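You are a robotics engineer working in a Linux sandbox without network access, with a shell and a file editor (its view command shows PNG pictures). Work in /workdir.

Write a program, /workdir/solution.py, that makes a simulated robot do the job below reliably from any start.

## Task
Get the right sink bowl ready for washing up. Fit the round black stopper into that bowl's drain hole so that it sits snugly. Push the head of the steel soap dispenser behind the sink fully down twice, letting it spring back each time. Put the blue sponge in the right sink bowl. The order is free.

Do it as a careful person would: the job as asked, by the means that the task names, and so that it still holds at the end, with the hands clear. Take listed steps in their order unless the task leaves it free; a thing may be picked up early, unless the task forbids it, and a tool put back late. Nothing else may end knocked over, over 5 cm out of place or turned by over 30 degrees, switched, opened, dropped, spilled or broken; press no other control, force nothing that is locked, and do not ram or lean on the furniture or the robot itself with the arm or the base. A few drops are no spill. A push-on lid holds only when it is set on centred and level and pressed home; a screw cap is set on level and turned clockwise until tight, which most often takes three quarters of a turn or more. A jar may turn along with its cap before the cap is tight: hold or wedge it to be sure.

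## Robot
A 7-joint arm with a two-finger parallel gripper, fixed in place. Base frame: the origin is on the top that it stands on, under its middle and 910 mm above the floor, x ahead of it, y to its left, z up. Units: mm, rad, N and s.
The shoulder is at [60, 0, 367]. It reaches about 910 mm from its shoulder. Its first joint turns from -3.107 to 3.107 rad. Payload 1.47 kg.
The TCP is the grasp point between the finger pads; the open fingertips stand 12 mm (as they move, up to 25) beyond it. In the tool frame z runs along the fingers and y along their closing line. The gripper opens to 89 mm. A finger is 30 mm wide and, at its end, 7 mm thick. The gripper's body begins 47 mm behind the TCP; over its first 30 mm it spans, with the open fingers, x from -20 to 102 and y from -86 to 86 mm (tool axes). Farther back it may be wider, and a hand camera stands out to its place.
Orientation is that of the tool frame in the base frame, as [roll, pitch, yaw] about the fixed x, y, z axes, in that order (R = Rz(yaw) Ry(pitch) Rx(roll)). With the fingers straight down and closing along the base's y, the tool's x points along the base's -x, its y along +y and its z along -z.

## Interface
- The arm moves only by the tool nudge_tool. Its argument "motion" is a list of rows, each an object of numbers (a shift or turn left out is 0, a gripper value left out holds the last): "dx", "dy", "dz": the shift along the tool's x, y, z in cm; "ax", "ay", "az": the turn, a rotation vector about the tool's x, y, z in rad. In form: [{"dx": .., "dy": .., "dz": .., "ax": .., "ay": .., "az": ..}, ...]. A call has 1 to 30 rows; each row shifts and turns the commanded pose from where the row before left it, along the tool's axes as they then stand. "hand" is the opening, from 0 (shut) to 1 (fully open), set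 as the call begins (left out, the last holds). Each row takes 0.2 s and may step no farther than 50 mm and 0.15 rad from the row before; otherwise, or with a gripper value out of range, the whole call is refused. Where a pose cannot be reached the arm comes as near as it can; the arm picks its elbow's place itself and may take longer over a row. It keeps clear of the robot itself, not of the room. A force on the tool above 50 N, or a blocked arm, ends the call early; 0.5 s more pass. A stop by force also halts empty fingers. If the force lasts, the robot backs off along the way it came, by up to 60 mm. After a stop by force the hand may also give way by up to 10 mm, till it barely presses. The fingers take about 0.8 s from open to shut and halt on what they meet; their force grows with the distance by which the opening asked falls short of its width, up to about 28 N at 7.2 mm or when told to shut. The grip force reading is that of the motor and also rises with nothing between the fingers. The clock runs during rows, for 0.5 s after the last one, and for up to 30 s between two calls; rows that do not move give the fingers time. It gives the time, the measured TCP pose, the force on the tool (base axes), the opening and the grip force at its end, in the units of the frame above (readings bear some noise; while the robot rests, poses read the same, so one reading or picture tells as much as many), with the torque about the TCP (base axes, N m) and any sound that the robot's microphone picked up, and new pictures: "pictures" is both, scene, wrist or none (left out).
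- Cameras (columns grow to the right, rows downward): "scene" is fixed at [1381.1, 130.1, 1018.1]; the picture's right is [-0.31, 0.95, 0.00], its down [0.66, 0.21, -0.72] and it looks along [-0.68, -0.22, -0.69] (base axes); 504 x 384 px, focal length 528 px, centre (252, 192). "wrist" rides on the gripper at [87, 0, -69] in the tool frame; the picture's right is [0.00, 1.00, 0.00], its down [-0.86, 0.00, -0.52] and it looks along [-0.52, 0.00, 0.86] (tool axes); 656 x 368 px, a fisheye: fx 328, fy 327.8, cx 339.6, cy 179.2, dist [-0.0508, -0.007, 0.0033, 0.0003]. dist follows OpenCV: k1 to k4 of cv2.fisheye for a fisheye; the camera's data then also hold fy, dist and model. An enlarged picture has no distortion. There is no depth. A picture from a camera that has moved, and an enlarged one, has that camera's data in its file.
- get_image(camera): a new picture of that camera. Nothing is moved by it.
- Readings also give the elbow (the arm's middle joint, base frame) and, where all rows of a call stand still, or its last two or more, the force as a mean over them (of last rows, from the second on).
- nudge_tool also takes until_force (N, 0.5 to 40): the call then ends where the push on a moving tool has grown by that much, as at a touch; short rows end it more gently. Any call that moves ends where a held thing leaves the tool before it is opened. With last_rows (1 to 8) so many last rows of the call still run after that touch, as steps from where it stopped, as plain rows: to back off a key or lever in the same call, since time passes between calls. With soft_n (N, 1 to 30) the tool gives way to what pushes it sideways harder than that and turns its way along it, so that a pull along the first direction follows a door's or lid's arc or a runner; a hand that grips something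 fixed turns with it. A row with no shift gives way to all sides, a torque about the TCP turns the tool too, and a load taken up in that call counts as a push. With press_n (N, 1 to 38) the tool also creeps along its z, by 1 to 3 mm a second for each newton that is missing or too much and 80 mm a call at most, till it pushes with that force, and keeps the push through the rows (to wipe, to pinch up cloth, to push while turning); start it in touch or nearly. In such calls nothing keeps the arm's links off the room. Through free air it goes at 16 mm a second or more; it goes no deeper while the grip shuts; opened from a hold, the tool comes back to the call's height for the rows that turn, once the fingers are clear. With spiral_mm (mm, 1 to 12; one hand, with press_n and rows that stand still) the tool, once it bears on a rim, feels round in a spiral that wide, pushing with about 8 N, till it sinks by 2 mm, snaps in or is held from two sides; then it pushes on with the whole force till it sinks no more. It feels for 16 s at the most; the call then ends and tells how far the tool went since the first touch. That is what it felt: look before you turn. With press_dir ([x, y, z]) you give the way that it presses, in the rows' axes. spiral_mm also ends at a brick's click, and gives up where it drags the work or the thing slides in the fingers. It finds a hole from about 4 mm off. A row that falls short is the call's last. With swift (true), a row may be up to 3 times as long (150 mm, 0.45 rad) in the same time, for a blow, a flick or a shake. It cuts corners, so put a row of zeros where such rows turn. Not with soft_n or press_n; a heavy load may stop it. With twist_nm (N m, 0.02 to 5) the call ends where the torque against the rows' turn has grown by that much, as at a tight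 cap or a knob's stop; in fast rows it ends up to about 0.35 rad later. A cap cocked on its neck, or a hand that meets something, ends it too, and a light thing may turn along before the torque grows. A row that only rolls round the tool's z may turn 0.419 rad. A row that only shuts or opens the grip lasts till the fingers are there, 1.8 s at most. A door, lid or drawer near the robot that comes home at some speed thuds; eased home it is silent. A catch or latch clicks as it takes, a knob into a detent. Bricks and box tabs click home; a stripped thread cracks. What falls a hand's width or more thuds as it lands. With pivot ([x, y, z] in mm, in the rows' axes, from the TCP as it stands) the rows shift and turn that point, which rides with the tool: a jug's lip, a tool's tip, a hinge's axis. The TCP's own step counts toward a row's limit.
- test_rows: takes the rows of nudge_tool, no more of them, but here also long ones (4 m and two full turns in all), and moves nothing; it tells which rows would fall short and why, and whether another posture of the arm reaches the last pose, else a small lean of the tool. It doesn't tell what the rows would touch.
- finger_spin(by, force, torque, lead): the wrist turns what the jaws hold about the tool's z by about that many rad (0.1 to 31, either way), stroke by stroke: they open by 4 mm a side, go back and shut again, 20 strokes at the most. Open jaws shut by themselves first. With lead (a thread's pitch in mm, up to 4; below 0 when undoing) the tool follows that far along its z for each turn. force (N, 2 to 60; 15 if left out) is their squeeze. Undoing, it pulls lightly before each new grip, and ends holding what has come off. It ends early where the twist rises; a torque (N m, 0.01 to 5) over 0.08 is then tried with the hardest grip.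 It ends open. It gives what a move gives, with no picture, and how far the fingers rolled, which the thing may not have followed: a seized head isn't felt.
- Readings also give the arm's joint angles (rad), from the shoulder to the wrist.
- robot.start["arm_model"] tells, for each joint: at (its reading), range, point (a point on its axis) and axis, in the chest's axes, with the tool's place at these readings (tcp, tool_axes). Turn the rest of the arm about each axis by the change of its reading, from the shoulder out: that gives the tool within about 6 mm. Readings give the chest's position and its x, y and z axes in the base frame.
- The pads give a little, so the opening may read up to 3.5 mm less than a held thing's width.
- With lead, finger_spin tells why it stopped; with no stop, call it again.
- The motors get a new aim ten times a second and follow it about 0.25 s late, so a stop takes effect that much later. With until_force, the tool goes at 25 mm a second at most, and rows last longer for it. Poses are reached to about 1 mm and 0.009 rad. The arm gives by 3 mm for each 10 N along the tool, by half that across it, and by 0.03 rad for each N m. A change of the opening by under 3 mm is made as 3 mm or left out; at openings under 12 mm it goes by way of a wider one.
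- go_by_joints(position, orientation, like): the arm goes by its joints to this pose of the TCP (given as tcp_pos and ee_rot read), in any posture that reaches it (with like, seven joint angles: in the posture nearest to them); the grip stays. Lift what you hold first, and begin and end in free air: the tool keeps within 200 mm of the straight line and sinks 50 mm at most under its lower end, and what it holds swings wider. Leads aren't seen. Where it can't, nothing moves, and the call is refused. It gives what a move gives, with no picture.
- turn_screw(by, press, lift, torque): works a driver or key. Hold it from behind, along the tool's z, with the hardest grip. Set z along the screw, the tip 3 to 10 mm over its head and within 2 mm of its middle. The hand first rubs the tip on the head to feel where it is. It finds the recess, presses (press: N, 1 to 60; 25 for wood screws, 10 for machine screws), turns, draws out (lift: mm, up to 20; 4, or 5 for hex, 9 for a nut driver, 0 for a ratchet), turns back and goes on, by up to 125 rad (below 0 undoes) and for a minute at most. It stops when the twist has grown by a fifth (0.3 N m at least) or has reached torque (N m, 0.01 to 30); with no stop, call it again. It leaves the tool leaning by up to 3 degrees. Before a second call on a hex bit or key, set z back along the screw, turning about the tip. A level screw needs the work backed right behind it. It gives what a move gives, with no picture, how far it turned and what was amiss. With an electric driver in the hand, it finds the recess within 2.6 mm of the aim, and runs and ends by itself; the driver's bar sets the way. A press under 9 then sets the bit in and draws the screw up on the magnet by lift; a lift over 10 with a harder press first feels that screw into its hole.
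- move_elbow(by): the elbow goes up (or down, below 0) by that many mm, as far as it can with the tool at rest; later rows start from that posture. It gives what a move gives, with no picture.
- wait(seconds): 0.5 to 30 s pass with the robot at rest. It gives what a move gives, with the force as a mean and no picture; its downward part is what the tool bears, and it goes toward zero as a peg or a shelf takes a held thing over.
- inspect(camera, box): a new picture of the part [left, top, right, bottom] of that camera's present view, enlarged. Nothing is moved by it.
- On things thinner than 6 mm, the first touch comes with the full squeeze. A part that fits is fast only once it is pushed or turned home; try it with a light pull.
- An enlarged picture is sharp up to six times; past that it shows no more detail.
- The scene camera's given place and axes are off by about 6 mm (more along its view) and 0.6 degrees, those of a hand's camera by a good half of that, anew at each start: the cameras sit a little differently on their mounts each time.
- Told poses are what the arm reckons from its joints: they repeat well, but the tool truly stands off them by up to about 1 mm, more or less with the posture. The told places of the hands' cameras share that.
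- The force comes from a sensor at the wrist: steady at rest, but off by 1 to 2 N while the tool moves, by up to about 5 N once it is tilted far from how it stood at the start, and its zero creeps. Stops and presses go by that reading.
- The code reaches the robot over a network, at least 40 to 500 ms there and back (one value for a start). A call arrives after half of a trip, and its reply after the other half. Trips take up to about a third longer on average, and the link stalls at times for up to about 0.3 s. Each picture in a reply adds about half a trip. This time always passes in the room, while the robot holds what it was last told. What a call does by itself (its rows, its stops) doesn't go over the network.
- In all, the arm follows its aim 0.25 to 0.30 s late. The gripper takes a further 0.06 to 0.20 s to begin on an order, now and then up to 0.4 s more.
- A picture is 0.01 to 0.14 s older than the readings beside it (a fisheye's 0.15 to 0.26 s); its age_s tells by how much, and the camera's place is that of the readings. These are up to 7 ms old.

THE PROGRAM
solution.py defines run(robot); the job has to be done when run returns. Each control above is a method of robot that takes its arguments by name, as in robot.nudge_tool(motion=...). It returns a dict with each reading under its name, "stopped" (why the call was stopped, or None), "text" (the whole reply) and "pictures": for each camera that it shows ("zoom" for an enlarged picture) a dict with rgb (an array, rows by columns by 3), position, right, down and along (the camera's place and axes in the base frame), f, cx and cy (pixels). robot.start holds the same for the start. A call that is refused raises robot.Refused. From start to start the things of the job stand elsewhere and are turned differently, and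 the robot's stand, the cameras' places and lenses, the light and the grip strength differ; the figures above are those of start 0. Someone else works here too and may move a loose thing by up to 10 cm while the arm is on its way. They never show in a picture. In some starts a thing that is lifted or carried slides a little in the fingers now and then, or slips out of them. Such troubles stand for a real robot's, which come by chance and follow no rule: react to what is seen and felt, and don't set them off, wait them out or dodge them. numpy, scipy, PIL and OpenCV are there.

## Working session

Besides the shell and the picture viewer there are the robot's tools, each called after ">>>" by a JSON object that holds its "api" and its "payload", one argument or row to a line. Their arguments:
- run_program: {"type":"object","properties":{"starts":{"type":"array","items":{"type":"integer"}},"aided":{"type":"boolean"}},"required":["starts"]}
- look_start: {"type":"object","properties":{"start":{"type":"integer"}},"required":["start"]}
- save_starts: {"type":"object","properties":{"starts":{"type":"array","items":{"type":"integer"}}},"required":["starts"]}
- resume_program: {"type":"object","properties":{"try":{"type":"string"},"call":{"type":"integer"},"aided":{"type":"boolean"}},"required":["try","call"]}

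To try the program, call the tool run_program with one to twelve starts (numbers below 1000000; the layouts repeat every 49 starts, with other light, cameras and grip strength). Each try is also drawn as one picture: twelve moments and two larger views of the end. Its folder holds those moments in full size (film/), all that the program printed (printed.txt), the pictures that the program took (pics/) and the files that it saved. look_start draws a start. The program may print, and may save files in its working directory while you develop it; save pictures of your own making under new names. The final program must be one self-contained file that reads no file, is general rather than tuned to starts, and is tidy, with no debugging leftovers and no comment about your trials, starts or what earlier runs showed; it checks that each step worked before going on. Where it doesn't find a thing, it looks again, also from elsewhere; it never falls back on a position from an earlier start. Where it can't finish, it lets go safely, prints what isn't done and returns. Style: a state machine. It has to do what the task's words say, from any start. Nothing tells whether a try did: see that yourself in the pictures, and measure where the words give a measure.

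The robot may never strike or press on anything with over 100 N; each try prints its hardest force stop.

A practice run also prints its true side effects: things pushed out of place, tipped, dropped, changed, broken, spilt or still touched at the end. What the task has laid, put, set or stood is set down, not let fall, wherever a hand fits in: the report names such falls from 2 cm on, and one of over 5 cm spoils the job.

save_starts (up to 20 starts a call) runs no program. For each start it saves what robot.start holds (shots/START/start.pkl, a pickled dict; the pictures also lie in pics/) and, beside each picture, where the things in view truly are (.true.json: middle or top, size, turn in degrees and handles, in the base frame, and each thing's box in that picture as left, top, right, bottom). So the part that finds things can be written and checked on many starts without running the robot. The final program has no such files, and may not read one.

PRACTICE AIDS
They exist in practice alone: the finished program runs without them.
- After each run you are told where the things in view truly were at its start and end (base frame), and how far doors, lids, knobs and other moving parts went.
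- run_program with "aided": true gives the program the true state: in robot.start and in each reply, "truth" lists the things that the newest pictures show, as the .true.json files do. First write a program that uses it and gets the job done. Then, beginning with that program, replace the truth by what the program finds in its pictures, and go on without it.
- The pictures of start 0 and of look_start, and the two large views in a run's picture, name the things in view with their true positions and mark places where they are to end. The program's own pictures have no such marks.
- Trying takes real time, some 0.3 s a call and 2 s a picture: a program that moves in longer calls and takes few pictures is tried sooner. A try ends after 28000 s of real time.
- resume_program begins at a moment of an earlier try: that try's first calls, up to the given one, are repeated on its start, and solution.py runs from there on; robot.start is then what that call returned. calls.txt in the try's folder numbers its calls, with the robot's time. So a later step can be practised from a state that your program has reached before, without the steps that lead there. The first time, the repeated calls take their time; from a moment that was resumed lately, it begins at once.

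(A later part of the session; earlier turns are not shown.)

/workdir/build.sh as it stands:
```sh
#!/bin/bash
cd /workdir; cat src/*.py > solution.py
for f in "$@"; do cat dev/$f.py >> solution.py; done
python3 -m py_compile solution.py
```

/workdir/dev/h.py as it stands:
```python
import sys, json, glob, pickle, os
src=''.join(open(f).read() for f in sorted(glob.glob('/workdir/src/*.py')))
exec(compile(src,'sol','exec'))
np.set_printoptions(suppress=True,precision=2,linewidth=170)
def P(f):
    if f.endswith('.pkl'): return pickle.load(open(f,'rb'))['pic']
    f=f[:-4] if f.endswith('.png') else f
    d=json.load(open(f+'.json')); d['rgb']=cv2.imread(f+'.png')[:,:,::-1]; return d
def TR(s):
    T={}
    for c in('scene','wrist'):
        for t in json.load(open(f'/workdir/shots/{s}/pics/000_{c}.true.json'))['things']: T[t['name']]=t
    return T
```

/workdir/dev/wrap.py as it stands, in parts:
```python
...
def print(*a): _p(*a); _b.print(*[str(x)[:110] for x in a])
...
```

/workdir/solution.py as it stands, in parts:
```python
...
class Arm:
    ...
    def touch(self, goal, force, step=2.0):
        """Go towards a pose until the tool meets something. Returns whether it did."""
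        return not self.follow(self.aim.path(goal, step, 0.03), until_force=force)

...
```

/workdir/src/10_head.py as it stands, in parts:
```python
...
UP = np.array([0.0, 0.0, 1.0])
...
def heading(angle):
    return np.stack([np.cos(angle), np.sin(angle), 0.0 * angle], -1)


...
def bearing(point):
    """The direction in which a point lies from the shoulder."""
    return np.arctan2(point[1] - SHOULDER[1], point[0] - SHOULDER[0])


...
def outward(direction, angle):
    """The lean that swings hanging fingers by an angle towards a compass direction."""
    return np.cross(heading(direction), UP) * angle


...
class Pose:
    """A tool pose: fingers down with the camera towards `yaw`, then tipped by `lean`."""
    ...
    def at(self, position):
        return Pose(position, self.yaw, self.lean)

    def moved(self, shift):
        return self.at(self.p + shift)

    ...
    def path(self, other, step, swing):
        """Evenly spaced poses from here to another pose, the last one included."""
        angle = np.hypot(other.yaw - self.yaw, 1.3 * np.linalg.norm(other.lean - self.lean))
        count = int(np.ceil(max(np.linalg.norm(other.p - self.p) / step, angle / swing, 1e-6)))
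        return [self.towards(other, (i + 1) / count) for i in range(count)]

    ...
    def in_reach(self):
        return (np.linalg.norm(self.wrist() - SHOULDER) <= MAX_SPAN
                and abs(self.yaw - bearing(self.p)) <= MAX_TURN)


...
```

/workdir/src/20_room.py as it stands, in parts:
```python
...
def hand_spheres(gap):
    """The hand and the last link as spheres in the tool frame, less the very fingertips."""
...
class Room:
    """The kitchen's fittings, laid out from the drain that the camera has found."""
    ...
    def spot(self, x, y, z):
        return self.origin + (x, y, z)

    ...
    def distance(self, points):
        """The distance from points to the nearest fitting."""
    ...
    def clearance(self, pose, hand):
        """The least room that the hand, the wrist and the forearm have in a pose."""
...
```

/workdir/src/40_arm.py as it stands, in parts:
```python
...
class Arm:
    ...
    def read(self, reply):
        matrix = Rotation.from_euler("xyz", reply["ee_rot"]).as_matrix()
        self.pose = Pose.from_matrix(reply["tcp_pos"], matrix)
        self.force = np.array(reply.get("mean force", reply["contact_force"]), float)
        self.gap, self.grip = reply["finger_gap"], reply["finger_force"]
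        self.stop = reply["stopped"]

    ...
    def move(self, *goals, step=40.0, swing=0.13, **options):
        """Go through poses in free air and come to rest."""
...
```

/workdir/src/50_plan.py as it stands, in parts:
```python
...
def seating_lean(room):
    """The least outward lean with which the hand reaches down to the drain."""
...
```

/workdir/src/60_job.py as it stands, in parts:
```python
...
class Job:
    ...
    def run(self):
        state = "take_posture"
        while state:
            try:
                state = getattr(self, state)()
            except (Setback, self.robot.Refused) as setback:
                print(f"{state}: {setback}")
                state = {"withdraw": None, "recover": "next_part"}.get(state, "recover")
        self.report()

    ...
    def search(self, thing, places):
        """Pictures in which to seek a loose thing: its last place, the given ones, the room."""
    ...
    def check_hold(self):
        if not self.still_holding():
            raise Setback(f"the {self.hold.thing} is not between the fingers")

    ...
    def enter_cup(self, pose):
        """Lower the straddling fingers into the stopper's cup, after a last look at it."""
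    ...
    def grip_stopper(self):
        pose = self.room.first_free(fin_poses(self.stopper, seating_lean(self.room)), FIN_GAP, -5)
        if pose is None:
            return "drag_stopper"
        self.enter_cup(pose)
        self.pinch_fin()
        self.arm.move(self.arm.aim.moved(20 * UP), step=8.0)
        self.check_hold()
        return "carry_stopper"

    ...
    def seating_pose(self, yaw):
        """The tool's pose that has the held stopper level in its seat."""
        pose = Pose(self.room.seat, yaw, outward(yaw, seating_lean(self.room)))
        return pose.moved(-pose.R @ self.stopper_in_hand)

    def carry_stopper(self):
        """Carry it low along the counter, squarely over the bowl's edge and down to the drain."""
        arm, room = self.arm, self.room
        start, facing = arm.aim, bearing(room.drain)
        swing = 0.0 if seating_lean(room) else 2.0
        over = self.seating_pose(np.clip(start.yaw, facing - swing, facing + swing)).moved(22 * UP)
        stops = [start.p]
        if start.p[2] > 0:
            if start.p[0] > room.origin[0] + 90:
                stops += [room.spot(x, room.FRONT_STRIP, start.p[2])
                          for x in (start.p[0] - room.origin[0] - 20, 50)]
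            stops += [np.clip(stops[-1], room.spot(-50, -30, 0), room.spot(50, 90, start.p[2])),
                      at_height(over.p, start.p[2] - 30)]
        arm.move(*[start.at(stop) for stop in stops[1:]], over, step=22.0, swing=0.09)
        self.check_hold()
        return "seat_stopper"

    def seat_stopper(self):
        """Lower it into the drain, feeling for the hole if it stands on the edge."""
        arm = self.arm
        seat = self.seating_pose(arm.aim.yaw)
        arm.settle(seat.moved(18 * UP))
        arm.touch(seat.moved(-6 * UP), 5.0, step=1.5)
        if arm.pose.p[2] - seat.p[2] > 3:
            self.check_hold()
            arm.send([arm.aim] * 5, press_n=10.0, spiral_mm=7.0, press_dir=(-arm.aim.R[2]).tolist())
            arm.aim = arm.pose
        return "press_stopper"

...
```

```bash
cd /workdir && python3 - <<'E'
p='/workdir/src/60_job.py'; s=open(p).read()
a=s.index("    def carry_stopper(self):"); b=s.index("    def seat_stopper(self):")
new='''    def carry_stopper(self):
        """Turn it low over the counter, cross the bowl's edge squarely and go down to the drain."""
        arm, room = self.arm, self.room
        start, facing = arm.aim, bearing(room.drain)
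        swing = 0.0 if seating_lean(room) else 2.0
        over = self.seating_pose(np.clip(start.yaw, facing - swing, facing + swing)).moved(22 * UP)
        stops = []
        if start.p[2] > 0:
            edge = start.p
            if edge[0] > room.origin[0] + 90:       # keeps away from the other bowl
                stops.append(start.at(room.spot(edge[0] - room.origin[0] - 20, room.FRONT_STRIP, edge[2])))
                edge = room.spot(50, room.FRONT_STRIP, edge[2])
            inside = np.clip(edge, room.spot(-60, -40, 0), room.spot(60, 115, edge[2]))
            stops += [over.at(edge), over.at(inside)]
        arm.move(*stops, over, step=30.0, swing=0.11)
        self.check_hold()
        return "seat_stopper"

'''
s=s[:a]+new+s[b:]
open(p,'w').write(s)
E
cat > dev/t9.py <<'E'
import sys; sys.path.insert(0,'/workdir/dev')
from h import *
hand=np.vstack([hand_spheres(3.0)])
for Dx in (521,571,621,671):
    room=Room([Dx,-202,-223.3]); lean=seating_lean(room); facing=bearing(room.drain); worst=(99,); ws=(99,); out=0
    for x,y in ((-270,230),(-250,280),(-130,280),(0,260),(85,260),(50,265),(-260,100),(-260,0)):
      for yaw in ([facing] if lean else facing+np.linspace(-2,2,9)):
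        seat=Pose(room.seat,yaw,outward(yaw,lean)); off=seat.R.T@np.array([0,0,-12.5]); over=seat.moved(-seat.R@off+22*UP)
        edge=room.spot(x,y,49); inside=np.clip(edge, room.spot(-60,-40,0), room.spot(60,115,49))
        P_=[over.at(edge)]+over.at(edge).path(over.at(inside),10,.1)+over.at(inside).path(over,10,.1)
        for p in P_:
            c=room.clearance(p,hand); out+=not p.in_reach()
            ring=p.p+p.R@off+44.5*heading(np.arange(16)*np.pi/8)-15*UP
            worst=min(worst,(round(c),x,y,round(yaw,1),round(p.p[2]))); ws=min(ws,(round(room.distance(ring).min()),x,y,round(p.p[2])))
    print(Dx,lean,worst,ws,out)
E
python3 dev/t9.py
```

```text
521 0.0 (-14, -270, 230, np.float64(-2.4), 49) (2, -270, 230, 49) 24
571 0.0 (14, -270, 230, np.float64(-2.4), 49) (10, -270, 230, -187) 11
621 0.0 (16, -260, 0, np.float64(-2.3), 49) (10, -270, 230, -187) 6
671 0.14 (-17, -260, 0, np.float64(-0.3), 49) (10, -270, 230, -187) 0
```

```bash
cd /workdir && grep -n "stopped" runs/022_start101/log.txt | grep -v "until_force" | cut -c1-200; grep -A22 "== press_pump" runs/022_start101/log.txt | cut -c1-130 | head -50; grep -h "F \[" runs/022*/log.txt | python3 -c "
import sys,re
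v=[float(re.search(r'F \[[^,]+, [^,]+, ([^\]]+)\]',l).group(1)) for l in sys.stdin]; v.sort(); print(v[-25:])"
```

```text
== press_pump t=116 #74
       #75 [568.7, -424.5, 150.7] F [-0.2, -0.1, 0.0] gap 0.0 20.5 hand=0.00 
       #76 [567.8, -425.1, 128.6] F [0.1, 0.2, -0.1] gap 0.0 20.5 
       #78 [567.8, -425.4, 118.7] F [-0.5, -0.1, 0.0] gap 0.0 20.6 
       #79 [568.4, -426.1, 114.5] F [-2.7, 2.3, 8.3] gap 0.0 19.7 
       #80 [568.6, -426.3, 111.0] F [-6.1, 5.3, 15.2] gap 0.0 19.9 
       #81 [568.6, -426.1, 108.9] F [-7.1, 6.2, 19.2] gap 0.0 20.0 
       #82 [568.5, -426.4, 108.2] F [-6.8, 4.9, 20.6] gap 0.0 19.9 
       #83 [568.7, -426.3, 106.8] F [-7.2, 6.8, 23.2] gap 0.0 19.5 
       #84 [568.6, -426.2, 105.4] F [-7.3, 6.6, 25.6] gap 0.0 20.7 
       #85 [568.6, -426.2, 104.4] F [-7.0, 6.8, 27.8] gap 0.0 20.4 
       #86 [568.6, -426.1, 103.9] F [-7.7, 6.5, 30.9] gap 0.0 19.8 
       #87 [568.5, -426.1, 103.9] F [-7.6, 6.5, 34.1] gap 0.0 20.3 
       #88 [568.6, -426.1, 103.9] F [-9.5, 8.7, 38.7] gap 0.0 19.7 
       #89 [568.4, -425.0, 150.0] F [-0.3, 0.2, -0.2] gap 0.0 20.2 
== check_pump t=142 #89
     measure_pump #92 [ 566.9 -425.7   96. ]
== press_pump t=144 #92
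       #93 [568.7, -425.0, 149.8] F [-0.2, 0.1, -0.3] gap 0.0 20.8 hand=0.00 
       #94 [568.2, -424.7, 128.9] F [-0.2, 0.0, 0.0] gap 0.0 20.2 
       #96 [568.5, -424.6, 118.4] F [-0.2, 0.0, 0.2] gap 0.0 20.6 
       #97 [569.3, -425.3, 114.3] F [-3.4, 3.2, 8.7] gap 0.0 20.5 
       #98 [569.4, -425.5, 111.3] F [-5.6, 5.4, 15.1] gap 0.0 20.4 
       #99 [569.4, -425.5, 109.2] F [-6.7, 6.3, 18.6] gap 0.0 19.6 
       #100 [569.6, -425.4, 108.3] F [-6.0, 5.8, 20.8] gap 0.0 19.9 
       #101 [569.3, -425.6, 107.1] F [-7.0, 6.7, 23.1] gap 0.0 19.3 
       #102 [569.3, -425.6, 105.7] F [-6.8, 6.8, 25.2] gap 0.0 20.2 
       #103 [569.2, -425.5, 104.4] F [-6.6, 6.6, 27.5] gap 0.0 20.1 
       #104 [569.3, -425.3, 104.0] F [-6.7, 6.8, 30.5] gap 0.0 20.2 
       #105 [569.3, -425.3, 104.0] F [-8.6, 8.9, 34.6] gap 0.0 19.9 
       #106 [569.2, -425.3, 104.0] F [-8.1, 8.6, 37.0] gap 0.0 19.9 
       #107 [568.7, -424.6, 150.1] F [-0.2, 0.4, -0.2] gap 0.0 20.8 
== check_pump t=170 #107
     measure_pump #110 [ 567.9 -424.7   96. ]
== find_sponge t=172 #110
       #111 [569.5, -388.2, 356.9] F [-0.3, 0.1, -0.3] gap 88.7 0.1 hand=1.00 
     spot_sponges #112 [[ 679.9 -389.2   20. ]]
     measure_sponge #115 Fit([ 678.1 -389.8   22.7] [-0.02 -0.    1.  ] [-0.  1.  0.] 0.92)
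== grip_sponge t=178 #115
     plan_sponge_grip #115 SpongeGrip(Pose([ 678.5 -357.8   29. ] yaw -1.57 lean [-0.45 -0.  ]) -28 0.45 0.00)
[34.1, 34.5, 34.6, 34.7, 35.0, 35.4, 35.4, 35.5, 35.7, 36.1, 36.1, 36.1, 36.5, 37.0, 37.2, 37.2, 37.7, 37.8, 38.1, 38.3, 38.3, 38.7, 39.2, 39.5, 40.5]
```

```bash
cd /workdir && grep -n "stopped in" runs/022_start101/log.txt | cut -c1-200; sed -n 1,50p runs/022_start101/log.txt | grep -v measure_rim | cut -c1-170
```

```text
17:       #30 [804.8, 80.7, 31.8] F [-0.1, 0.1, 0.5] gap 9.2 0.0 until_force=3.50 stopped in row 16: the force on the tool chang
19:       #31 [783.4, 76.9, 31.8] F [-0.3, 0.0, -0.1] gap 9.2 0.2 until_force=12.00 stopped in row 6: the force on the tool passed
34:       #43 [785.3, 78.4, 30.7] F [-0.2, 0.1, 0.6] gap 7.5 0.1 until_force=3.50 stopped in row 16: the force on the tool chang
47:       #56 [699.8, 64.6, 28.9] F [-0.2, 0.1, 0.5] gap 8.5 0.0 until_force=3.50 stopped in row 15: the force on the tool chang
56:       #61 [570.5, -201.1, -208.2] F [-0.5, 0.2, 0.6] gap 2.7 23.5 until_force=5.00 stopped in row 15: the force on the tool chang
59:       #62 [571.5, -201.4, -208.2] F [-0.6, -0.2, 0.4] gap 2.7 23.6 until_force=16.00 stopped in row 10: the force on the tool chang
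     TRUE stopper [811.0,80.0,9.0] 82.0 0
     TRUE  sponge [681.0,-392.0,10.0] [[649,-445,13],[713,-444,13],[713,-338,13],[649,-338,18]]
== find_drain t=8 #2
       #17 [570.8, -190.6, -85.3] F [0.1, 0.1, -0.1] gap 88.7 0.0 hand=1.00 
     calibrate #19 [[ 569.9 -201.2 -223.3] [-0.  -1.4 -2.5] [-0.3 -1.6 -0.9]]
== find_stopper t=26 #19
     spot_stoppers #21 [[809.9  78.8  15.5] [ 577.9 -172.2 -208.5]]
     fin_direction #25 3.14
     measure_stopper #25 Fit([809.3  80.8  15.7] [0. 0. 1.] [-0.99  0.12  0.01] 0.85)
== grip_stopper t=37 #25
== drag_stopper t=37 #25
     plan_stopper_drag #25 [Pose([804.3  80.2  31.5] yaw -0.12 lean [ 0.02 -0.2 ]) [-109.3  -16.9    0. ]]
       #26 [796.0, 79.1, 75.1] F [-0.3, -0.1, -0.4] gap 9.2 0.2 hand=0.10 
       #30 [804.8, 80.7, 31.8] F [-0.1, 0.1, 0.5] gap 9.2 0.0 until_force=3.50 stopped in row 16: the force on the tool chang
     TRUE stopper [810.0,81.0,8.0] 82.0 0
       #31 [783.4, 76.9, 31.8] F [-0.3, 0.0, -0.1] gap 9.2 0.2 until_force=12.00 stopped in row 6: the force on the tool passed
     TRUE stopper [789.0,77.0,8.0] 81.0 0
     TRUE stopper [789.0,77.0,9.0] 81.0 0
== find_stopper t=48 #32
     spot_stoppers #34 [[787.9  78.8  15.5] [ 345.9 -187.2   15.5] [ 591.9 -178.2 -208.5]]
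       #36 [766.7, 76.0, 131.9] F [0.0, 0.2, -0.1] gap 88.7 0.0 hand=1.00 
     fin_direction #38 3.47
     measure_stopper #38 Fit([787.7  77.8  15.8] [0. 0. 1.] [-0.99  0.16  0.  ] 0.82)
== grip_stopper t=53 #38
== drag_stopper t=53 #38
     plan_stopper_drag #38 [Pose([784.7  77.5  31. ] yaw -0.16 lean [ 0.01 -0.12]) [-87.7 -14.    0. ]]
       #39 [779.5, 76.5, 76.0] F [-0.1, 0.2, 0.3] gap 8.2 0.1 hand=0.10 
       #43 [785.3, 78.4, 30.7] F [-0.2, 0.1, 0.6] gap 7.5 0.1 until_force=3.50 stopped in row 16: the force on the tool chang
     TRUE stopper [789.0,77.0,8.0] 81.0 0
     TRUE stopper [700.0,64.0,9.0] 85.0 0
== find_stopper t=68 #45
     spot_stoppers #47 [[697.9  64.8  15.5] [ 583.9 -174.2 -208.5]]
       #49 [677.1, 63.6, 132.3] F [0.2, -0.1, -0.1] gap 88.7 0.0 hand=1.00 
     fin_direction #51 3.65
     measure_stopper #51 Fit([699.1  64.9  15.5] [0. 0. 1.] [-1.    0.07  0.  ] 0.83)
== grip_stopper t=73 #51
       #52 [699.2, 65.5, 74.5] F [0.2, -0.3, 0.2] gap 8.5 0.2 hand=0.10 
       #56 [699.8, 64.6, 28.9] F [-0.2, 0.1, 0.5] gap 8.5 0.0 until_force=3.50 stopped in row 15: the force on the tool chang
     TRUE stopper [701.0,64.0,8.0] 85.0 0
       #57 [699.7, 64.7, 28.9] F [-0.1, 0.4, 0.0] gap 2.7 23.5 hand=0.00 
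     TRUE stopper [701.0,65.0,9.0] 86.0 0
```

```bash
cd /workdir && python3 - <<'E'
p='/workdir/src/60_job.py'; s=open(p).read()
old='''        self.enter_cup(pose)
        arm.touch(arm.aim.moved(shift), 12.0, step=5.0)
'''
new='''        self.enter_cup(pose)
        arm.move(arm.aim.moved(2.5 * UP))           # off the cup's bottom
        arm.touch(arm.aim.moved(shift), 12.0, step=5.0)
'''
assert old in s; s=s.replace(old,new)
s=s.replace("except (Setback, self.robot.Refused) as setback:","except (Setback, ValueError, self.robot.Refused) as setback:")
open(p,'w').write(s)
E
./build.sh && python3 - <<'E'
import ast,re
src=open('/workdir/solution.py').read(); t=ast.parse(src)
names=set()
for n in ast.walk(t):
    if isinstance(n,(ast.FunctionDef,ast.ClassDef)): names.add(n.name)
    if isinstance(n,ast.Name) and isinstance(n.ctx,ast.Store): names.add(n.id)
    if isinstance(n,ast.Attribute) and isinstance(n.ctx,ast.Store): names.add(n.attr)
    if isinstance(n,ast.alias): names.add(n.asname or n.name)
    if isinstance(n,ast.arg): names.add(n.arg)
print([n for n in names if len(re.findall(r'\b'+re.escape(n)+r'\b',src))<2])
print([(i+1,len(l)) for i,l in enumerate(src.split('\n')) if len(l)>104])
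print(len(src.split('\n')), re.findall(r'.*(?:truth|open\(|trial|debug).*',src))
E
```

```text
[]
[(786, 105), (1074, 107), (1111, 106), (1227, 105), (1260, 110)]
1302 []
```

>>> {"api": "run_program", "payload": {
  "starts": [200,201,202,203,204,205,206,207,208,209,210,211]
}}

```text
start 200: the program ran to its end; ended at 196 s after 104 calls; force stops 0; side effects: none; picture: runs/033_start200/film.png
truly, at the start (base frame, mm): sink stopper middle [562.0, 58.0, 9.0], turned -154.0 degrees; disposer mouth top [571.0, -202.0, -238.0], turned 180.0 degrees; soap pump middle [585.0, -421.0, 81.0], slid to -0.0 (shut 0.0, open 14.0); scrub sponge middle [681.0, -392.0, 10.0]; right sink bowl top [577.0, -176.0, -224.0], turned 180.0 degrees; round trivet middle [276.0, -188.0, 3.0], turned 180.0 degrees
truly, at the end (base frame, mm): sink stopper middle [571.0, -202.0, -228.0], turned -155.0 degrees; disposer mouth top [571.0, -202.0, -238.0], turned 180.0 degrees; soap pump middle [585.0, -421.0, 81.0], slid to -0.0 (shut 0.0, open 14.0); scrub sponge middle [636.0, -112.0, -214.0]; right sink bowl top [577.0, -176.0, -224.0], turned 180.0 degrees; round trivet middle [276.0, -188.0, 3.0], turned 180.0 degrees; tap spout middle [773.0, -332.0, 315.0], turned to 0.0 degrees (shut -50.0, open 50.0); soap dish middle [442.0, -412.0, 10.0], turned 180.0 degrees; soap pump collar middle [569.0, -426.0, 49.0], turned to 0.0 degrees (shut 0.0, open 70.0); dirty mug middle [115.0, -200.0, 48.0], turned 35.0 degrees; disposer button middle [225.0, -380.0, 13.0], slid to -0.0 (shut 0.0, open 6.0)
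truly, parts that move: soap pump slides from 0 (shut) to 14 (open) mm: -0 at the start, -0 to 14 on the way, -0 at the end; tap spout turns from -50 (shut) to 50 (open) degrees: 0 at the start, 0 to 0 on the way, 0 at the end; tap lever turns from 0 (shut) to 30 (open) degrees: 0 at the start, 0 to 0 on the way, 0 at the end; soap pump collar turns from 0 (shut) to 70 (open) degrees: 0 at the start, 0 to 0 on the way, 0 at the end; tap heat knob turns from 0 (shut) to 60 (open) degrees: 0 at the start, 0 to 0 on the way, 0 at the end; disposer button slides from 0 (shut) to 6 (open) mm: -0 at the start, -0 to -0 on the way, -0 at the end; disposer plate turns from 0 (shut) to 360 (open) degrees: 0 at the start, 0 to 0 on the way, 0 at the end; right sink cupboard door turns from 0 (shut) to 100 (open) degrees: 0 at the start, 0 to 0 on the way, 0 at the end
Done: the stopper is seated, the pump pressed twice, the sponge in the bowl.

start 201: the program ran to its end; ended at 194 s after 122 calls; force stops 0; side effects: none; picture: runs/033_start201/film.png
truly, at the start (base frame, mm): sink stopper middle [578.0, 68.0, 9.0], turned -38.0 degrees; disposer mouth top [571.0, -202.0, -238.0], turned 180.0 degrees; soap pump middle [585.0, -421.0, 81.0], slid to -0.0 (shut 0.0, open 14.0); scrub sponge middle [681.0, -392.0, 10.0]; right sink bowl top [577.0, -176.0, -224.0], turned 180.0 degrees
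truly, at the end (base frame, mm): sink stopper middle [570.0, -203.0, -228.0], turned -38.0 degrees; disposer mouth top [571.0, -202.0, -238.0], turned 180.0 degrees; soap pump middle [585.0, -421.0, 81.0], slid to -0.0 (shut 0.0, open 14.0); scrub sponge middle [636.0, -111.0, -214.0]; right sink bowl top [577.0, -176.0, -224.0], turned 180.0 degrees; round trivet middle [276.0, -188.0, 3.0], turned 180.0 degrees; tap spout middle [773.0, -332.0, 315.0], turned to 0.0 degrees (shut -50.0, open 50.0); soap dish middle [442.0, -412.0, 10.0], turned 180.0 degrees; soap pump collar middle [569.0, -426.0, 49.0], turned to 0.1 degrees (shut 0.0, open 70.0); dirty mug middle [115.0, -200.0, 48.0], turned 35.0 degrees; disposer button middle [225.0, -380.0, 13.0], slid to -0.0 (shut 0.0, open 6.0)
truly, parts that move: soap pump slides from 0 (shut) to 14 (open) mm: -0 at the start, -0 to 14 on the way, -0 at the end; tap spout turns from -50 (shut) to 50 (open) degrees: 0 at the start, 0 to 0 on the way, 0 at the end; soap pump collar turns from 0 (shut) to 70 (open) degrees: 0 at the start, 0 to 0.1 on the way, 0.1 at the end; tap lever turns from 0 (shut) to 30 (open) degrees: 0 at the start, 0 to 0 on the way, 0 at the end; tap heat knob turns from 0 (shut) to 60 (open) degrees: 0 at the start, 0 to 0 on the way, 0 at the end; disposer button slides from 0 (shut) to 6 (open) mm: -0 at the start, -0 to -0 on the way, -0 at the end; disposer plate turns from 0 (shut) to 360 (open) degrees: 0 at the start, 0 to 0 on the way, 0 at the end; right sink cupboard door turns from 0 (shut) to 100 (open) degrees: 0 at the start, 0 to 0 on the way, 0 at the end
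Done: the stopper is seated, the pump pressed twice, the sponge in the bowl.

start 202: the program ran to its end; ended at 207 s after 105 calls; force stops 0; side effects: none; picture: runs/033_start202/film.png
truly, at the start (base frame, mm): sink stopper middle [563.0, 54.0, 9.0], turned -63.0 degrees; disposer mouth top [521.0, -202.0, -238.0], turned 180.0 degrees; soap pump middle [535.0, -421.0, 81.0], slid to -0.0 (shut 0.0, open 14.0); scrub sponge middle [631.0, -392.0, 10.0]; right sink bowl top [527.0, -176.0, -224.0], turned 180.0 degrees; tap spout middle [723.0, -332.0, 315.0], turned to 0.0 degrees (shut -50.0, open 50.0); lid middle [115.0, -535.0, 202.0], turned -168.0 degrees; soap pump collar middle [519.0, -426.0, 49.0], turned to 0.0 degrees (shut 0.0, open 70.0); soap dish middle [392.0, -412.0, 10.0], turned 180.0 degrees
truly, at the end (base frame, mm): sink stopper middle [520.0, -202.0, -228.0], turned -64.0 degrees; disposer mouth top [521.0, -202.0, -238.0], turned 180.0 degrees; soap pump middle [535.0, -421.0, 81.0], slid to -0.0 (shut 0.0, open 14.0); scrub sponge middle [585.0, -112.0, -214.0]; right sink bowl top [527.0, -176.0, -224.0], turned 180.0 degrees; round trivet middle [226.0, -188.0, 3.0], turned 180.0 degrees; tap spout middle [723.0, -332.0, 315.0], turned to 0.0 degrees (shut -50.0, open 50.0); soap dish middle [392.0, -412.0, 10.0], turned 180.0 degrees; soap pump collar middle [519.0, -426.0, 49.0], turned to 0.2 degrees (shut 0.0, open 70.0); dirty mug middle [65.0, -200.0, 48.0], turned 35.0 degrees; disposer button middle [175.0, -380.0, 13.0], slid to -0.0 (shut 0.0, open 6.0)
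truly, parts that move: soap pump slides from 0 (shut) to 14 (open) mm: -0 at the start, -0 to 14 on the way, -0 at the end; tap spout turns from -50 (shut) to 50 (open) degrees: 0 at the start, 0 to 0 on the way, 0 at the end; soap pump collar turns from 0 (shut) to 70 (open) degrees: 0 at the start, 0 to 0.2 on the way, 0.2 at the end; tap lever turns from 0 (shut) to 30 (open) degrees: 0 at the start, 0 to 0 on the way, 0 at the end; tap heat knob turns from 0 (shut) to 60 (open) degrees: 0 at the start, 0 to 0 on the way, 0 at the end; disposer button slides from 0 (shut) to 6 (open) mm: -0 at the start, -0 to -0 on the way, -0 at the end; disposer plate turns from 0 (shut) to 360 (open) degrees: 0 at the start, 0 to 0 on the way, 0 at the end; right sink cupboard door turns from 0 (shut) to 100 (open) degrees: 0 at the start, 0 to 0 on the way, 0 at the end
Done: the stopper is seated, the pump pressed twice, the sponge in the bowl.

start 203: the program ran to its end; ended at 242 s after 157 calls; force stops 0; side effects: none; picture: runs/033_start203/film.png
truly, at the start (base frame, mm): sink stopper middle [858.0, 77.0, 9.0], turned -158.0 degrees; disposer mouth top [671.0, -202.0, -238.0], turned -180.0 degrees; soap pump middle [685.0, -420.0, 81.0], slid to -0.0 (shut 0.0, open 14.0); scrub sponge middle [781.0, -392.0, 10.0]; right sink bowl top [677.0, -175.0, -224.0], turned -180.0 degrees; lid middle [265.0, -535.0, 202.0], turned -168.0 degrees; dirty mug middle [215.0, -200.0, 48.0], turned 35.0 degrees; disposer button middle [325.0, -380.0, 13.0], slid to -0.0 (shut 0.0, open 6.0); washing-up liquid middle [265.0, -535.0, 104.0], turned -168.0 degrees; round trivet middle [377.0, -188.0, 3.0], turned -180.0 degrees; dirty mug middle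 [90.0, -195.0, 48.0], turned 140.0 degrees
truly, at the end (base frame, mm): sink stopper middle [672.0, -201.0, -228.0], turned -110.0 degrees; disposer mouth top [671.0, -202.0, -238.0], turned -180.0 degrees; soap pump middle [685.0, -420.0, 81.0], slid to -0.0 (shut 0.0, open 14.0); scrub sponge middle [667.0, -106.0, -214.0]; right sink bowl top [677.0, -175.0, -224.0], turned -180.0 degrees; round trivet middle [377.0, -188.0, 3.0], turned -180.0 degrees; tap spout middle [873.0, -332.0, 315.0], turned to 0.0 degrees (shut -50.0, open 50.0); soap dish middle [543.0, -412.0, 10.0], turned -180.0 degrees; soap pump collar middle [669.0, -426.0, 49.0], turned to -0.0 degrees (shut 0.0, open 70.0); dirty mug middle [215.0, -200.0, 48.0], turned 35.0 degrees; disposer button middle [325.0, -380.0, 13.0], slid to -0.0 (shut 0.0, open 6.0)
truly, parts that move: soap pump slides from 0 (shut) to 14 (open) mm: -0 at the start, -0 to 14 on the way, -0 at the end; disposer button slides from 0 (shut) to 6 (open) mm: -0 at the start, -0 to -0 on the way, -0 at the end; tap spout turns from -50 (shut) to 50 (open) degrees: 0 at the start, 0 to 0 on the way, 0 at the end; tap lever turns from 0 (shut) to 30 (open) degrees: 0 at the start, 0 to 0 on the way, 0 at the end; soap pump collar turns from 0 (shut) to 70 (open) degrees: 0 at the start, 0 to 0 on the way, -0 at the end; tap heat knob turns from 0 (shut) to 60 (open) degrees: 0 at the start, 0 to 0 on the way, 0 at the end; disposer plate turns from 0 (shut) to 360 (open) degrees: 0 at the start, 0 to 0 on the way, 0 at the end; right sink cupboard door turns from 0 (shut) to 100 (open) degrees: 0 at the start, 0 to 0 on the way, 0 at the end
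carry_sponge: a move was cut short (stopped in row 8: the held thing left the tool; the commanded pose is now the measured one)
Done: the stopper is seated, the pump pressed twice, the sponge in the bowl.

start 204: the program ran to its end; ended at 168 s after 105 calls; force stops 0; side effects: none; picture: runs/033_start204/film.png
truly, at the start (base frame, mm): sink stopper middle [328.0, 68.0, 9.0], turned -99.0 degrees; disposer mouth top [571.0, -202.0, -238.0], turned -180.0 degrees; soap pump middle [585.0, -420.0, 81.0], slid to -0.0 (shut 0.0, open 14.0); scrub sponge middle [681.0, -392.0, 10.0]; right sink bowl top [577.0, -175.0, -224.0], turned -180.0 degrees
truly, at the end (base frame, mm): sink stopper middle [570.0, -202.0, -228.0], turned -99.0 degrees; disposer mouth top [571.0, -202.0, -238.0], turned -180.0 degrees; soap pump middle [585.0, -420.0, 81.0], slid to -0.0 (shut 0.0, open 14.0); scrub sponge middle [637.0, -112.0, -214.0]; right sink bowl top [577.0, -175.0, -224.0], turned -180.0 degrees; round trivet middle [277.0, -188.0, 3.0], turned -180.0 degrees; tap spout middle [773.0, -332.0, 315.0], turned to 0.0 degrees (shut -50.0, open 50.0); soap dish middle [443.0, -412.0, 10.0], turned -180.0 degrees; soap pump collar middle [569.0, -426.0, 49.0], turned to 0.0 degrees (shut 0.0, open 70.0); dirty mug middle [115.0, -200.0, 48.0], turned 35.0 degrees; disposer button middle [225.0, -380.0, 13.0], slid to -0.0 (shut 0.0, open 6.0)
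truly, parts that move: soap pump slides from 0 (shut) to 14 (open) mm: -0 at the start, -0 to 14 on the way, -0 at the end; tap spout turns from -50 (shut) to 50 (open) degrees: 0 at the start, 0 to 0 on the way, 0 at the end; tap lever turns from 0 (shut) to 30 (open) degrees: 0 at the start, 0 to 0 on the way, 0 at the end; soap pump collar turns from 0 (shut) to 70 (open) degrees: 0 at the start, 0 to 0 on the way, 0 at the end; tap heat knob turns from 0 (shut) to 60 (open) degrees: 0 at the start, 0 to 0 on the way, 0 at the end; disposer button slides from 0 (shut) to 6 (open) mm: -0 at the start, -0 to -0 on the way, -0 at the end; disposer plate turns from 0 (shut) to 360 (open) degrees: 0 at the start, 0 to 0 on the way, 0 at the end; right sink cupboard door turns from 0 (shut) to 100 (open) degrees: 0 at the start, 0 to 0 on the way, 0 at the end
Done: the stopper is seated, the pump pressed twice, the sponge in the bowl.

start 205: the program ran to its end; ended at 180 s after 110 calls; force stops 0; side effects: none; picture: runs/033_start205/film.png
truly, at the start (base frame, mm): sink stopper middle [546.0, 55.0, 9.0], turned 45.0 degrees; disposer mouth top [621.0, -202.0, -238.0], turned 180.0 degrees; soap pump middle [635.0, -421.0, 81.0], slid to -0.0 (shut 0.0, open 14.0); scrub sponge middle [731.0, -392.0, 10.0]; right sink bowl top [627.0, -176.0, -224.0], turned 180.0 degrees; tap spout middle [823.0, -332.0, 315.0], turned to 0.0 degrees (shut -50.0, open 50.0); round trivet middle [326.0, -188.0, 3.0], turned 180.0 degrees; soap pump collar middle [619.0, -426.0, 49.0], turned to 0.0 degrees (shut 0.0, open 70.0); soap dish middle [492.0, -412.0, 10.0], turned 180.0 degrees
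truly, at the end (base frame, mm): sink stopper middle [620.0, -202.0, -228.0], turned 45.0 degrees; disposer mouth top [621.0, -202.0, -238.0], turned 180.0 degrees; soap pump middle [635.0, -421.0, 81.0], slid to -0.0 (shut 0.0, open 14.0); scrub sponge middle [603.0, -91.0, -214.0]; right sink bowl top [627.0, -176.0, -224.0], turned 180.0 degrees; round trivet middle [326.0, -188.0, 3.0], turned 180.0 degrees; tap spout middle [823.0, -332.0, 315.0], turned to 0.0 degrees (shut -50.0, open 50.0); soap dish middle [492.0, -412.0, 10.0], turned 180.0 degrees; soap pump collar middle [619.0, -426.0, 49.0], turned to 0.0 degrees (shut 0.0, open 70.0); dirty mug middle [165.0, -200.0, 48.0], turned 35.0 degrees; disposer button middle [275.0, -380.0, 13.0], slid to -0.0 (shut 0.0, open 6.0)
truly, parts that move: soap pump slides from 0 (shut) to 14 (open) mm: -0 at the start, -0 to 14 on the way, -0 at the end; tap spout turns from -50 (shut) to 50 (open) degrees: 0 at the start, 0 to 0 on the way, 0 at the end; soap pump collar turns from 0 (shut) to 70 (open) degrees: 0 at the start, 0 to 0.1 on the way, 0 at the end; tap lever turns from 0 (shut) to 30 (open) degrees: 0 at the start, 0 to 0 on the way, 0 at the end; tap heat knob turns from 0 (shut) to 60 (open) degrees: 0 at the start, 0 to 0 on the way, 0 at the end; disposer button slides from 0 (shut) to 6 (open) mm: -0 at the start, -0 to -0 on the way, -0 at the end; disposer plate turns from 0 (shut) to 360 (open) degrees: 0 at the start, 0 to 0 on the way, 0 at the end; right sink cupboard door turns from 0 (shut) to 100 (open) degrees: 0 at the start, 0 to 0 on the way, 0 at the end
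Done: the stopper is seated, the pump pressed twice, the sponge in the bowl.

start 206: the program ran to its end; ended at 182 s after 122 calls; force stops 0; side effects: none; picture: runs/033_start206/film.png
truly, at the start (base frame, mm): sink stopper middle [588.0, 78.0, 9.0], turned 76.0 degrees; disposer mouth top [571.0, -202.0, -238.0], turned 180.0 degrees; soap pump middle [585.0, -421.0, 81.0], slid to -0.0 (shut 0.0, open 14.0); scrub sponge middle [681.0, -392.0, 10.0]; right sink bowl top [577.0, -176.0, -224.0], turned 180.0 degrees; lid middle [165.0, -535.0, 202.0], turned -168.0 degrees; round trivet middle [276.0, -188.0, 3.0], turned 180.0 degrees
truly, at the end (base frame, mm): sink stopper middle [571.0, -201.0, -228.0], turned 77.0 degrees; disposer mouth top [571.0, -202.0, -238.0], turned 180.0 degrees; soap pump middle [585.0, -421.0, 81.0], slid to -0.0 (shut 0.0, open 14.0); scrub sponge middle [638.0, -110.0, -214.0]; right sink bowl top [577.0, -176.0, -224.0], turned 180.0 degrees; round trivet middle [276.0, -188.0, 3.0], turned 180.0 degrees; tap spout middle [773.0, -332.0, 315.0], turned to 0.0 degrees (shut -50.0, open 50.0); soap dish middle [442.0, -412.0, 10.0], turned 180.0 degrees; soap pump collar middle [569.0, -426.0, 49.0], turned to 0.0 degrees (shut 0.0, open 70.0); dirty mug middle [115.0, -200.0, 48.0], turned 35.0 degrees; disposer button middle [225.0, -380.0, 13.0], slid to -0.0 (shut 0.0, open 6.0)
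truly, parts that move: soap pump slides from 0 (shut) to 14 (open) mm: -0 at the start, -0 to 14 on the way, -0 at the end; tap spout turns from -50 (shut) to 50 (open) degrees: 0 at the start, 0 to 0 on the way, 0 at the end; tap lever turns from 0 (shut) to 30 (open) degrees: 0 at the start, 0 to 0 on the way, 0 at the end; soap pump collar turns from 0 (shut) to 70 (open) degrees: 0 at the start, 0 to 0 on the way, 0 at the end; tap heat knob turns from 0 (shut) to 60 (open) degrees: 0 at the start, 0 to 0 on the way, 0 at the end; disposer button slides from 0 (shut) to 6 (open) mm: -0 at the start, -0 to -0 on the way, -0 at the end; disposer plate turns from 0 (shut) to 360 (open) degrees: 0 at the start, 0 to 0 on the way, 0 at the end; right sink cupboard door turns from 0 (shut) to 100 (open) degrees: 0 at the start, 0 to 0 on the way, 0 at the end
Done: the stopper is seated, the pump pressed twice, the sponge in the bowl.

start 207: the program ran to its end; ended at 182 s after 109 calls; force stops 0; side effects: none; picture: runs/033_start207/film.png
truly, at the start (base frame, mm): sink stopper middle [599.0, 74.0, 9.0], turned 158.0 degrees; disposer mouth top [521.0, -202.0, -238.0], turned 180.0 degrees; soap pump middle [535.0, -421.0, 81.0], slid to -0.0 (shut 0.0, open 14.0); scrub sponge middle [631.0, -392.0, 10.0]; right sink bowl top [527.0, -176.0, -224.0], turned 180.0 degrees; tap spout middle [723.0, -332.0, 315.0], turned to 0.0 degrees (shut -50.0, open 50.0); soap pump collar middle [519.0, -426.0, 49.0], turned to 0.0 degrees (shut 0.0, open 70.0); round trivet middle [226.0, -188.0, 3.0], turned 180.0 degrees; soap dish middle [392.0, -412.0, 10.0], turned 180.0 degrees; tap lever middle [723.0, -366.0, 122.0], turned to 0.0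 degrees (shut 0.0, open 30.0)
truly, at the end (base frame, mm): sink stopper middle [522.0, -203.0, -228.0], turned 157.0 degrees; disposer mouth top [521.0, -202.0, -238.0], turned 180.0 degrees; soap pump middle [535.0, -421.0, 81.0], slid to -0.0 (shut 0.0, open 14.0); scrub sponge middle [586.0, -111.0, -214.0]; right sink bowl top [527.0, -176.0, -224.0], turned 180.0 degrees; round trivet middle [226.0, -188.0, 3.0], turned 180.0 degrees; tap spout middle [723.0, -332.0, 315.0], turned to 0.0 degrees (shut -50.0, open 50.0); soap dish middle [392.0, -412.0, 10.0], turned 180.0 degrees; soap pump collar middle [519.0, -426.0, 49.0], turned to 0.0 degrees (shut 0.0, open 70.0); dirty mug middle [65.0, -200.0, 48.0], turned 35.0 degrees; disposer button middle [175.0, -380.0, 13.0], slid to -0.0 (shut 0.0, open 6.0)
truly, parts that move: soap pump slides from 0 (shut) to 14 (open) mm: -0 at the start, -0 to 14 on the way, -0 at the end; tap spout turns from -50 (shut) to 50 (open) degrees: 0 at the start, 0 to 0 on the way, 0 at the end; soap pump collar turns from 0 (shut) to 70 (open) degrees: 0 at the start, 0 to 0 on the way, 0 at the end; tap lever turns from 0 (shut) to 30 (open) degrees: 0 at the start, 0 to 0 on the way, 0 at the end; tap heat knob turns from 0 (shut) to 60 (open) degrees: 0 at the start, 0 to 0 on the way, 0 at the end; disposer button slides from 0 (shut) to 6 (open) mm: -0 at the start, -0 to -0 on the way, -0 at the end; disposer plate turns from 0 (shut) to 360 (open) degrees: 0 at the start, 0 to 0 on the way, 0 at the end; right sink cupboard door turns from 0 (shut) to 100 (open) degrees: 0 at the start, 0 to 0 on the way, 0 at the end
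Done: the stopper is seated, the pump pressed twice, the sponge in the bowl.

start 208: the program ran to its end; ended at 239 s after 130 calls; force stops 0; side effects: none; picture: runs/033_start208/film.png
truly, at the start (base frame, mm): sink stopper middle [304.0, 28.0, 9.0], turned -8.0 degrees; disposer mouth top [571.0, -202.0, -238.0], turned 180.0 degrees; soap pump middle [585.0, -421.0, 81.0], slid to -0.0 (shut 0.0, open 14.0); scrub sponge middle [681.0, -392.0, 10.0]; right sink bowl top [577.0, -176.0, -224.0], turned 180.0 degrees
truly, at the end (base frame, mm): sink stopper middle [571.0, -203.0, -228.0], turned -9.0 degrees; disposer mouth top [571.0, -202.0, -238.0], turned 180.0 degrees; soap pump middle [585.0, -421.0, 81.0], slid to -0.0 (shut 0.0, open 14.0); scrub sponge middle [635.0, -115.0, -214.0]; right sink bowl top [577.0, -176.0, -224.0], turned 180.0 degrees; round trivet middle [276.0, -188.0, 3.0], turned 180.0 degrees; tap spout middle [773.0, -332.0, 315.0], turned to 0.0 degrees (shut -50.0, open 50.0); soap dish middle [442.0, -412.0, 10.0], turned 180.0 degrees; soap pump collar middle [569.0, -426.0, 49.0], turned to 0.2 degrees (shut 0.0, open 70.0); dirty mug middle [115.0, -200.0, 48.0], turned 35.0 degrees; disposer button middle [225.0, -380.0, 13.0], slid to -0.0 (shut 0.0, open 6.0)
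truly, parts that move: soap pump slides from 0 (shut) to 14 (open) mm: -0 at the start, -0 to 14 on the way, -0 at the end; tap spout turns from -50 (shut) to 50 (open) degrees: 0 at the start, 0 to 0 on the way, 0 at the end; tap lever turns from 0 (shut) to 30 (open) degrees: 0 at the start, 0 to 0 on the way, 0 at the end; soap pump collar turns from 0 (shut) to 70 (open) degrees: 0 at the start, 0 to 0.2 on the way, 0.2 at the end; tap heat knob turns from 0 (shut) to 60 (open) degrees: 0 at the start, 0 to 0 on the way, 0 at the end; disposer button slides from 0 (shut) to 6 (open) mm: -0 at the start, -0 to -0 on the way, -0 at the end; disposer plate turns from 0 (shut) to 360 (open) degrees: 0 at the start, 0 to 0 on the way, 0 at the end; dishwasher program dial turns from 0 (shut) to 240 (open) degrees: 0 at the start, 0 to 0 on the way, 0 at the end
grip_stopper: the stopper is no longer where it was
Done: the stopper is seated, the pump pressed twice, the sponge in the bowl.

start 209: the program ran to its end; ended at 193 s after 117 calls; force stops 0; side effects: none; picture: runs/033_start209/film.png
truly, at the start (base frame, mm): sink stopper middle [422.0, 51.0, 9.0], turned 138.0 degrees; disposer mouth top [571.0, -202.0, -238.0], turned -180.0 degrees; soap pump middle [585.0, -420.0, 81.0], slid to -0.0 (shut 0.0, open 14.0); scrub sponge middle [681.0, -392.0, 10.0]; right sink bowl top [577.0, -175.0, -224.0], turned -180.0 degrees; lid middle [165.0, -535.0, 202.0], turned -168.0 degrees; dirty mug middle [115.0, -200.0, 48.0], turned 35.0 degrees; washing-up liquid middle [165.0, -535.0, 104.0], turned -168.0 degrees; disposer button middle [225.0, -380.0, 13.0], slid to -0.0 (shut 0.0, open 6.0); dirty mug middle [-10.0, -195.0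, 48.0], turned 140.0 degrees; round trivet middle [277.0, -188.0, 3.0], turned -180.0 degrees; dish rack middle [-110.0, -420.0, 63.0], turned -180.0 degrees
truly, at the end (base frame, mm): sink stopper middle [570.0, -201.0, -228.0], turned 137.0 degrees; disposer mouth top [571.0, -202.0, -238.0], turned -180.0 degrees; soap pump middle [585.0, -420.0, 81.0], slid to -0.0 (shut 0.0, open 14.0); scrub sponge middle [637.0, -112.0, -214.0]; right sink bowl top [577.0, -175.0, -224.0], turned -180.0 degrees; round trivet middle [277.0, -188.0, 3.0], turned -180.0 degrees; tap spout middle [773.0, -332.0, 315.0], turned to 0.0 degrees (shut -50.0, open 50.0); soap dish middle [443.0, -412.0, 10.0], turned -180.0 degrees; soap pump collar middle [569.0, -426.0, 49.0], turned to 0.1 degrees (shut 0.0, open 70.0); dirty mug middle [115.0, -200.0, 48.0], turned 35.0 degrees; disposer button middle [225.0, -380.0, 13.0], slid to -0.0 (shut 0.0, open 6.0)
truly, parts that move: soap pump slides from 0 (shut) to 14 (open) mm: -0 at the start, -0 to 14 on the way, -0 at the end; disposer button slides from 0 (shut) to 6 (open) mm: -0 at the start, -0 to -0 on the way, -0 at the end; tap spout turns from -50 (shut) to 50 (open) degrees: 0 at the start, 0 to 0 on the way, 0 at the end; soap pump collar turns from 0 (shut) to 70 (open) degrees: 0 at the start, 0 to 0.1 on the way, 0.1 at the end; tap lever turns from 0 (shut) to 30 (open) degrees: 0 at the start, 0 to 0 on the way, 0 at the end; tap heat knob turns from 0 (shut) to 60 (open) degrees: 0 at the start, 0 to 0 on the way, 0 at the end; disposer plate turns from 0 (shut) to 360 (open) degrees: 0 at the start, 0 to 0 on the way, 0 at the end; right sink cupboard door turns from 0 (shut) to 100 (open) degrees: 0 at the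 start, 0 to 0 on the way, 0 at the end
grip_stopper: the stopper is no longer where it was
Done: the stopper is seated, the pump pressed twice, the sponge in the bowl.

start 210: the program ran to its end; ended at 169 s after 102 calls; force stops 0; side effects: none; picture: runs/033_start210/film.png
truly, at the start (base frame, mm): sink stopper middle [388.0, 72.0, 9.0], turned -126.0 degrees; disposer mouth top [521.0, -202.0, -238.0], turned -180.0 degrees; soap pump middle [535.0, -420.0, 81.0], slid to -0.0 (shut 0.0, open 14.0); scrub sponge middle [631.0, -392.0, 10.0]; right sink bowl top [527.0, -175.0, -224.0], turned -180.0 degrees; lid middle [115.0, -535.0, 202.0], turned -168.0 degrees; washing-up liquid middle [115.0, -535.0, 104.0], turned -168.0 degrees; disposer button middle [175.0, -380.0, 13.0], slid to -0.0 (shut 0.0, open 6.0); soap dish middle [393.0, -412.0, 10.0], turned -180.0 degrees; round trivet middle [227.0, -188.0, 3.0], turned -180.0 degrees; dirty mug middle [65.0, -200.0, 48.0], turned 35.0 degrees; soap pump collar middle [519.0, -426.0, 49.0], turned to 0.0 degrees (shut 0.0, open 70.0)
truly, at the end (base frame, mm): sink stopper middle [522.0, -202.0, -228.0], turned -126.0 degrees; disposer mouth top [521.0, -202.0, -238.0], turned -180.0 degrees; soap pump middle [535.0, -420.0, 81.0], slid to -0.0 (shut 0.0, open 14.0); scrub sponge middle [588.0, -113.0, -214.0]; right sink bowl top [527.0, -175.0, -224.0], turned -180.0 degrees; round trivet middle [227.0, -188.0, 3.0], turned -180.0 degrees; tap spout middle [723.0, -332.0, 315.0], turned to 0.0 degrees (shut -50.0, open 50.0); soap dish middle [393.0, -412.0, 10.0], turned -180.0 degrees; soap pump collar middle [519.0, -426.0, 49.0], turned to 0.0 degrees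 (shut 0.0, open 70.0); dirty mug middle [65.0, -200.0, 48.0], turned 35.0 degrees; disposer button middle [175.0, -380.0, 13.0], slid to -0.0 (shut 0.0, open 6.0)
truly, parts that move: soap pump slides from 0 (shut) to 14 (open) mm: -0 at the start, -0 to 14 on the way, -0 at the end; disposer button slides from 0 (shut) to 6 (open) mm: -0 at the start, -0 to -0 on the way, -0 at the end; soap pump collar turns from 0 (shut) to 70 (open) degrees: 0 at the start, 0 to 0 on the way, 0 at the end; tap spout turns from -50 (shut) to 50 (open) degrees: 0 at the start, 0 to 0 on the way, 0 at the end; tap lever turns from 0 (shut) to 30 (open) degrees: 0 at the start, 0 to 0 on the way, 0 at the end; tap heat knob turns from 0 (shut) to 60 (open) degrees: 0 at the start, 0 to 0 on the way, 0 at the end; disposer plate turns from 0 (shut) to 360 (open) degrees: 0 at the start, 0 to 0 on the way, 0 at the end; right sink cupboard door turns from 0 (shut) to 100 (open) degrees: 0 at the start, 0 to 0 on the way, 0 at the end
Done: the stopper is seated, the pump pressed twice, the sponge in the bowl.

start 211: the program ran to its end; ended at 205 s after 119 calls; force stops 0; side effects: none; picture: runs/033_start211/film.png
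truly, at the start (base frame, mm): sink stopper middle [764.0, 77.0, 9.0], turned -158.0 degrees; disposer mouth top [621.0, -202.0, -238.0], turned -180.0 degrees; soap pump middle [635.0, -420.0, 81.0], slid to -0.0 (shut 0.0, open 14.0); scrub sponge middle [731.0, -392.0, 10.0]; right sink bowl top [627.0, -175.0, -224.0], turned -180.0 degrees; lid middle [215.0, -535.0, 202.0], turned -168.0 degrees; round trivet middle [327.0, -188.0, 3.0], turned -180.0 degrees; disposer button middle [275.0, -380.0, 13.0], slid to -0.0 (shut 0.0, open 6.0); dirty mug middle [165.0, -200.0, 48.0], turned 35.0 degrees; soap dish middle [493.0, -412.0, 10.0], turned -180.0 degrees; soap pump collar middle [619.0, -426.0, 49.0], turned to 0.0 degrees (shut 0.0, open 70.0); washing-up liquid middle [215.0, -535.0, 104.0], turned -168.0 degrees
truly, at the end (base frame, mm): sink stopper middle [621.0, -202.0, -228.0], turned -158.0 degrees; disposer mouth top [621.0, -202.0, -238.0], turned -180.0 degrees; soap pump middle [635.0, -420.0, 81.0], slid to -0.0 (shut 0.0, open 14.0); scrub sponge middle [686.0, -114.0, -214.0]; right sink bowl top [627.0, -175.0, -224.0], turned -180.0 degrees; round trivet middle [327.0, -188.0, 3.0], turned -180.0 degrees; tap spout middle [823.0, -332.0, 315.0], turned to 0.0 degrees (shut -50.0, open 50.0); soap dish middle [493.0, -412.0, 10.0], turned -180.0 degrees; soap pump collar middle [619.0, -426.0, 49.0], turned to 0.2 degrees (shut 0.0, open 70.0); dirty mug middle [165.0, -200.0, 48.0], turned 35.0 degrees; disposer button middle [275.0, -380.0, 13.0], slid to -0.0 (shut 0.0, open 6.0)
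truly, parts that move: soap pump slides from 0 (shut) to 14 (open) mm: -0 at the start, -0 to 14 on the way, -0 at the end; disposer button slides from 0 (shut) to 6 (open) mm: -0 at the start, -0 to -0 on the way, -0 at the end; soap pump collar turns from 0 (shut) to 70 (open) degrees: 0 at the start, 0 to 0.2 on the way, 0.2 at the end; tap spout turns from -50 (shut) to 50 (open) degrees: 0 at the start, 0 to 0 on the way, 0 at the end; tap lever turns from 0 (shut) to 30 (open) degrees: 0 at the start, 0 to 0 on the way, 0 at the end; tap heat knob turns from 0 (shut) to 60 (open) degrees: 0 at the start, 0 to 0 on the way, 0 at the end; disposer plate turns from 0 (shut) to 360 (open) degrees: 0 at the start, 0 to 0 on the way, 0 at the end; right sink cupboard door turns from 0 (shut) to 100 (open) degrees: 0 at the start, 0 to 0 on the way, 0 at the end
Done: the stopper is seated, the pump pressed twice, the sponge in the bowl.
```

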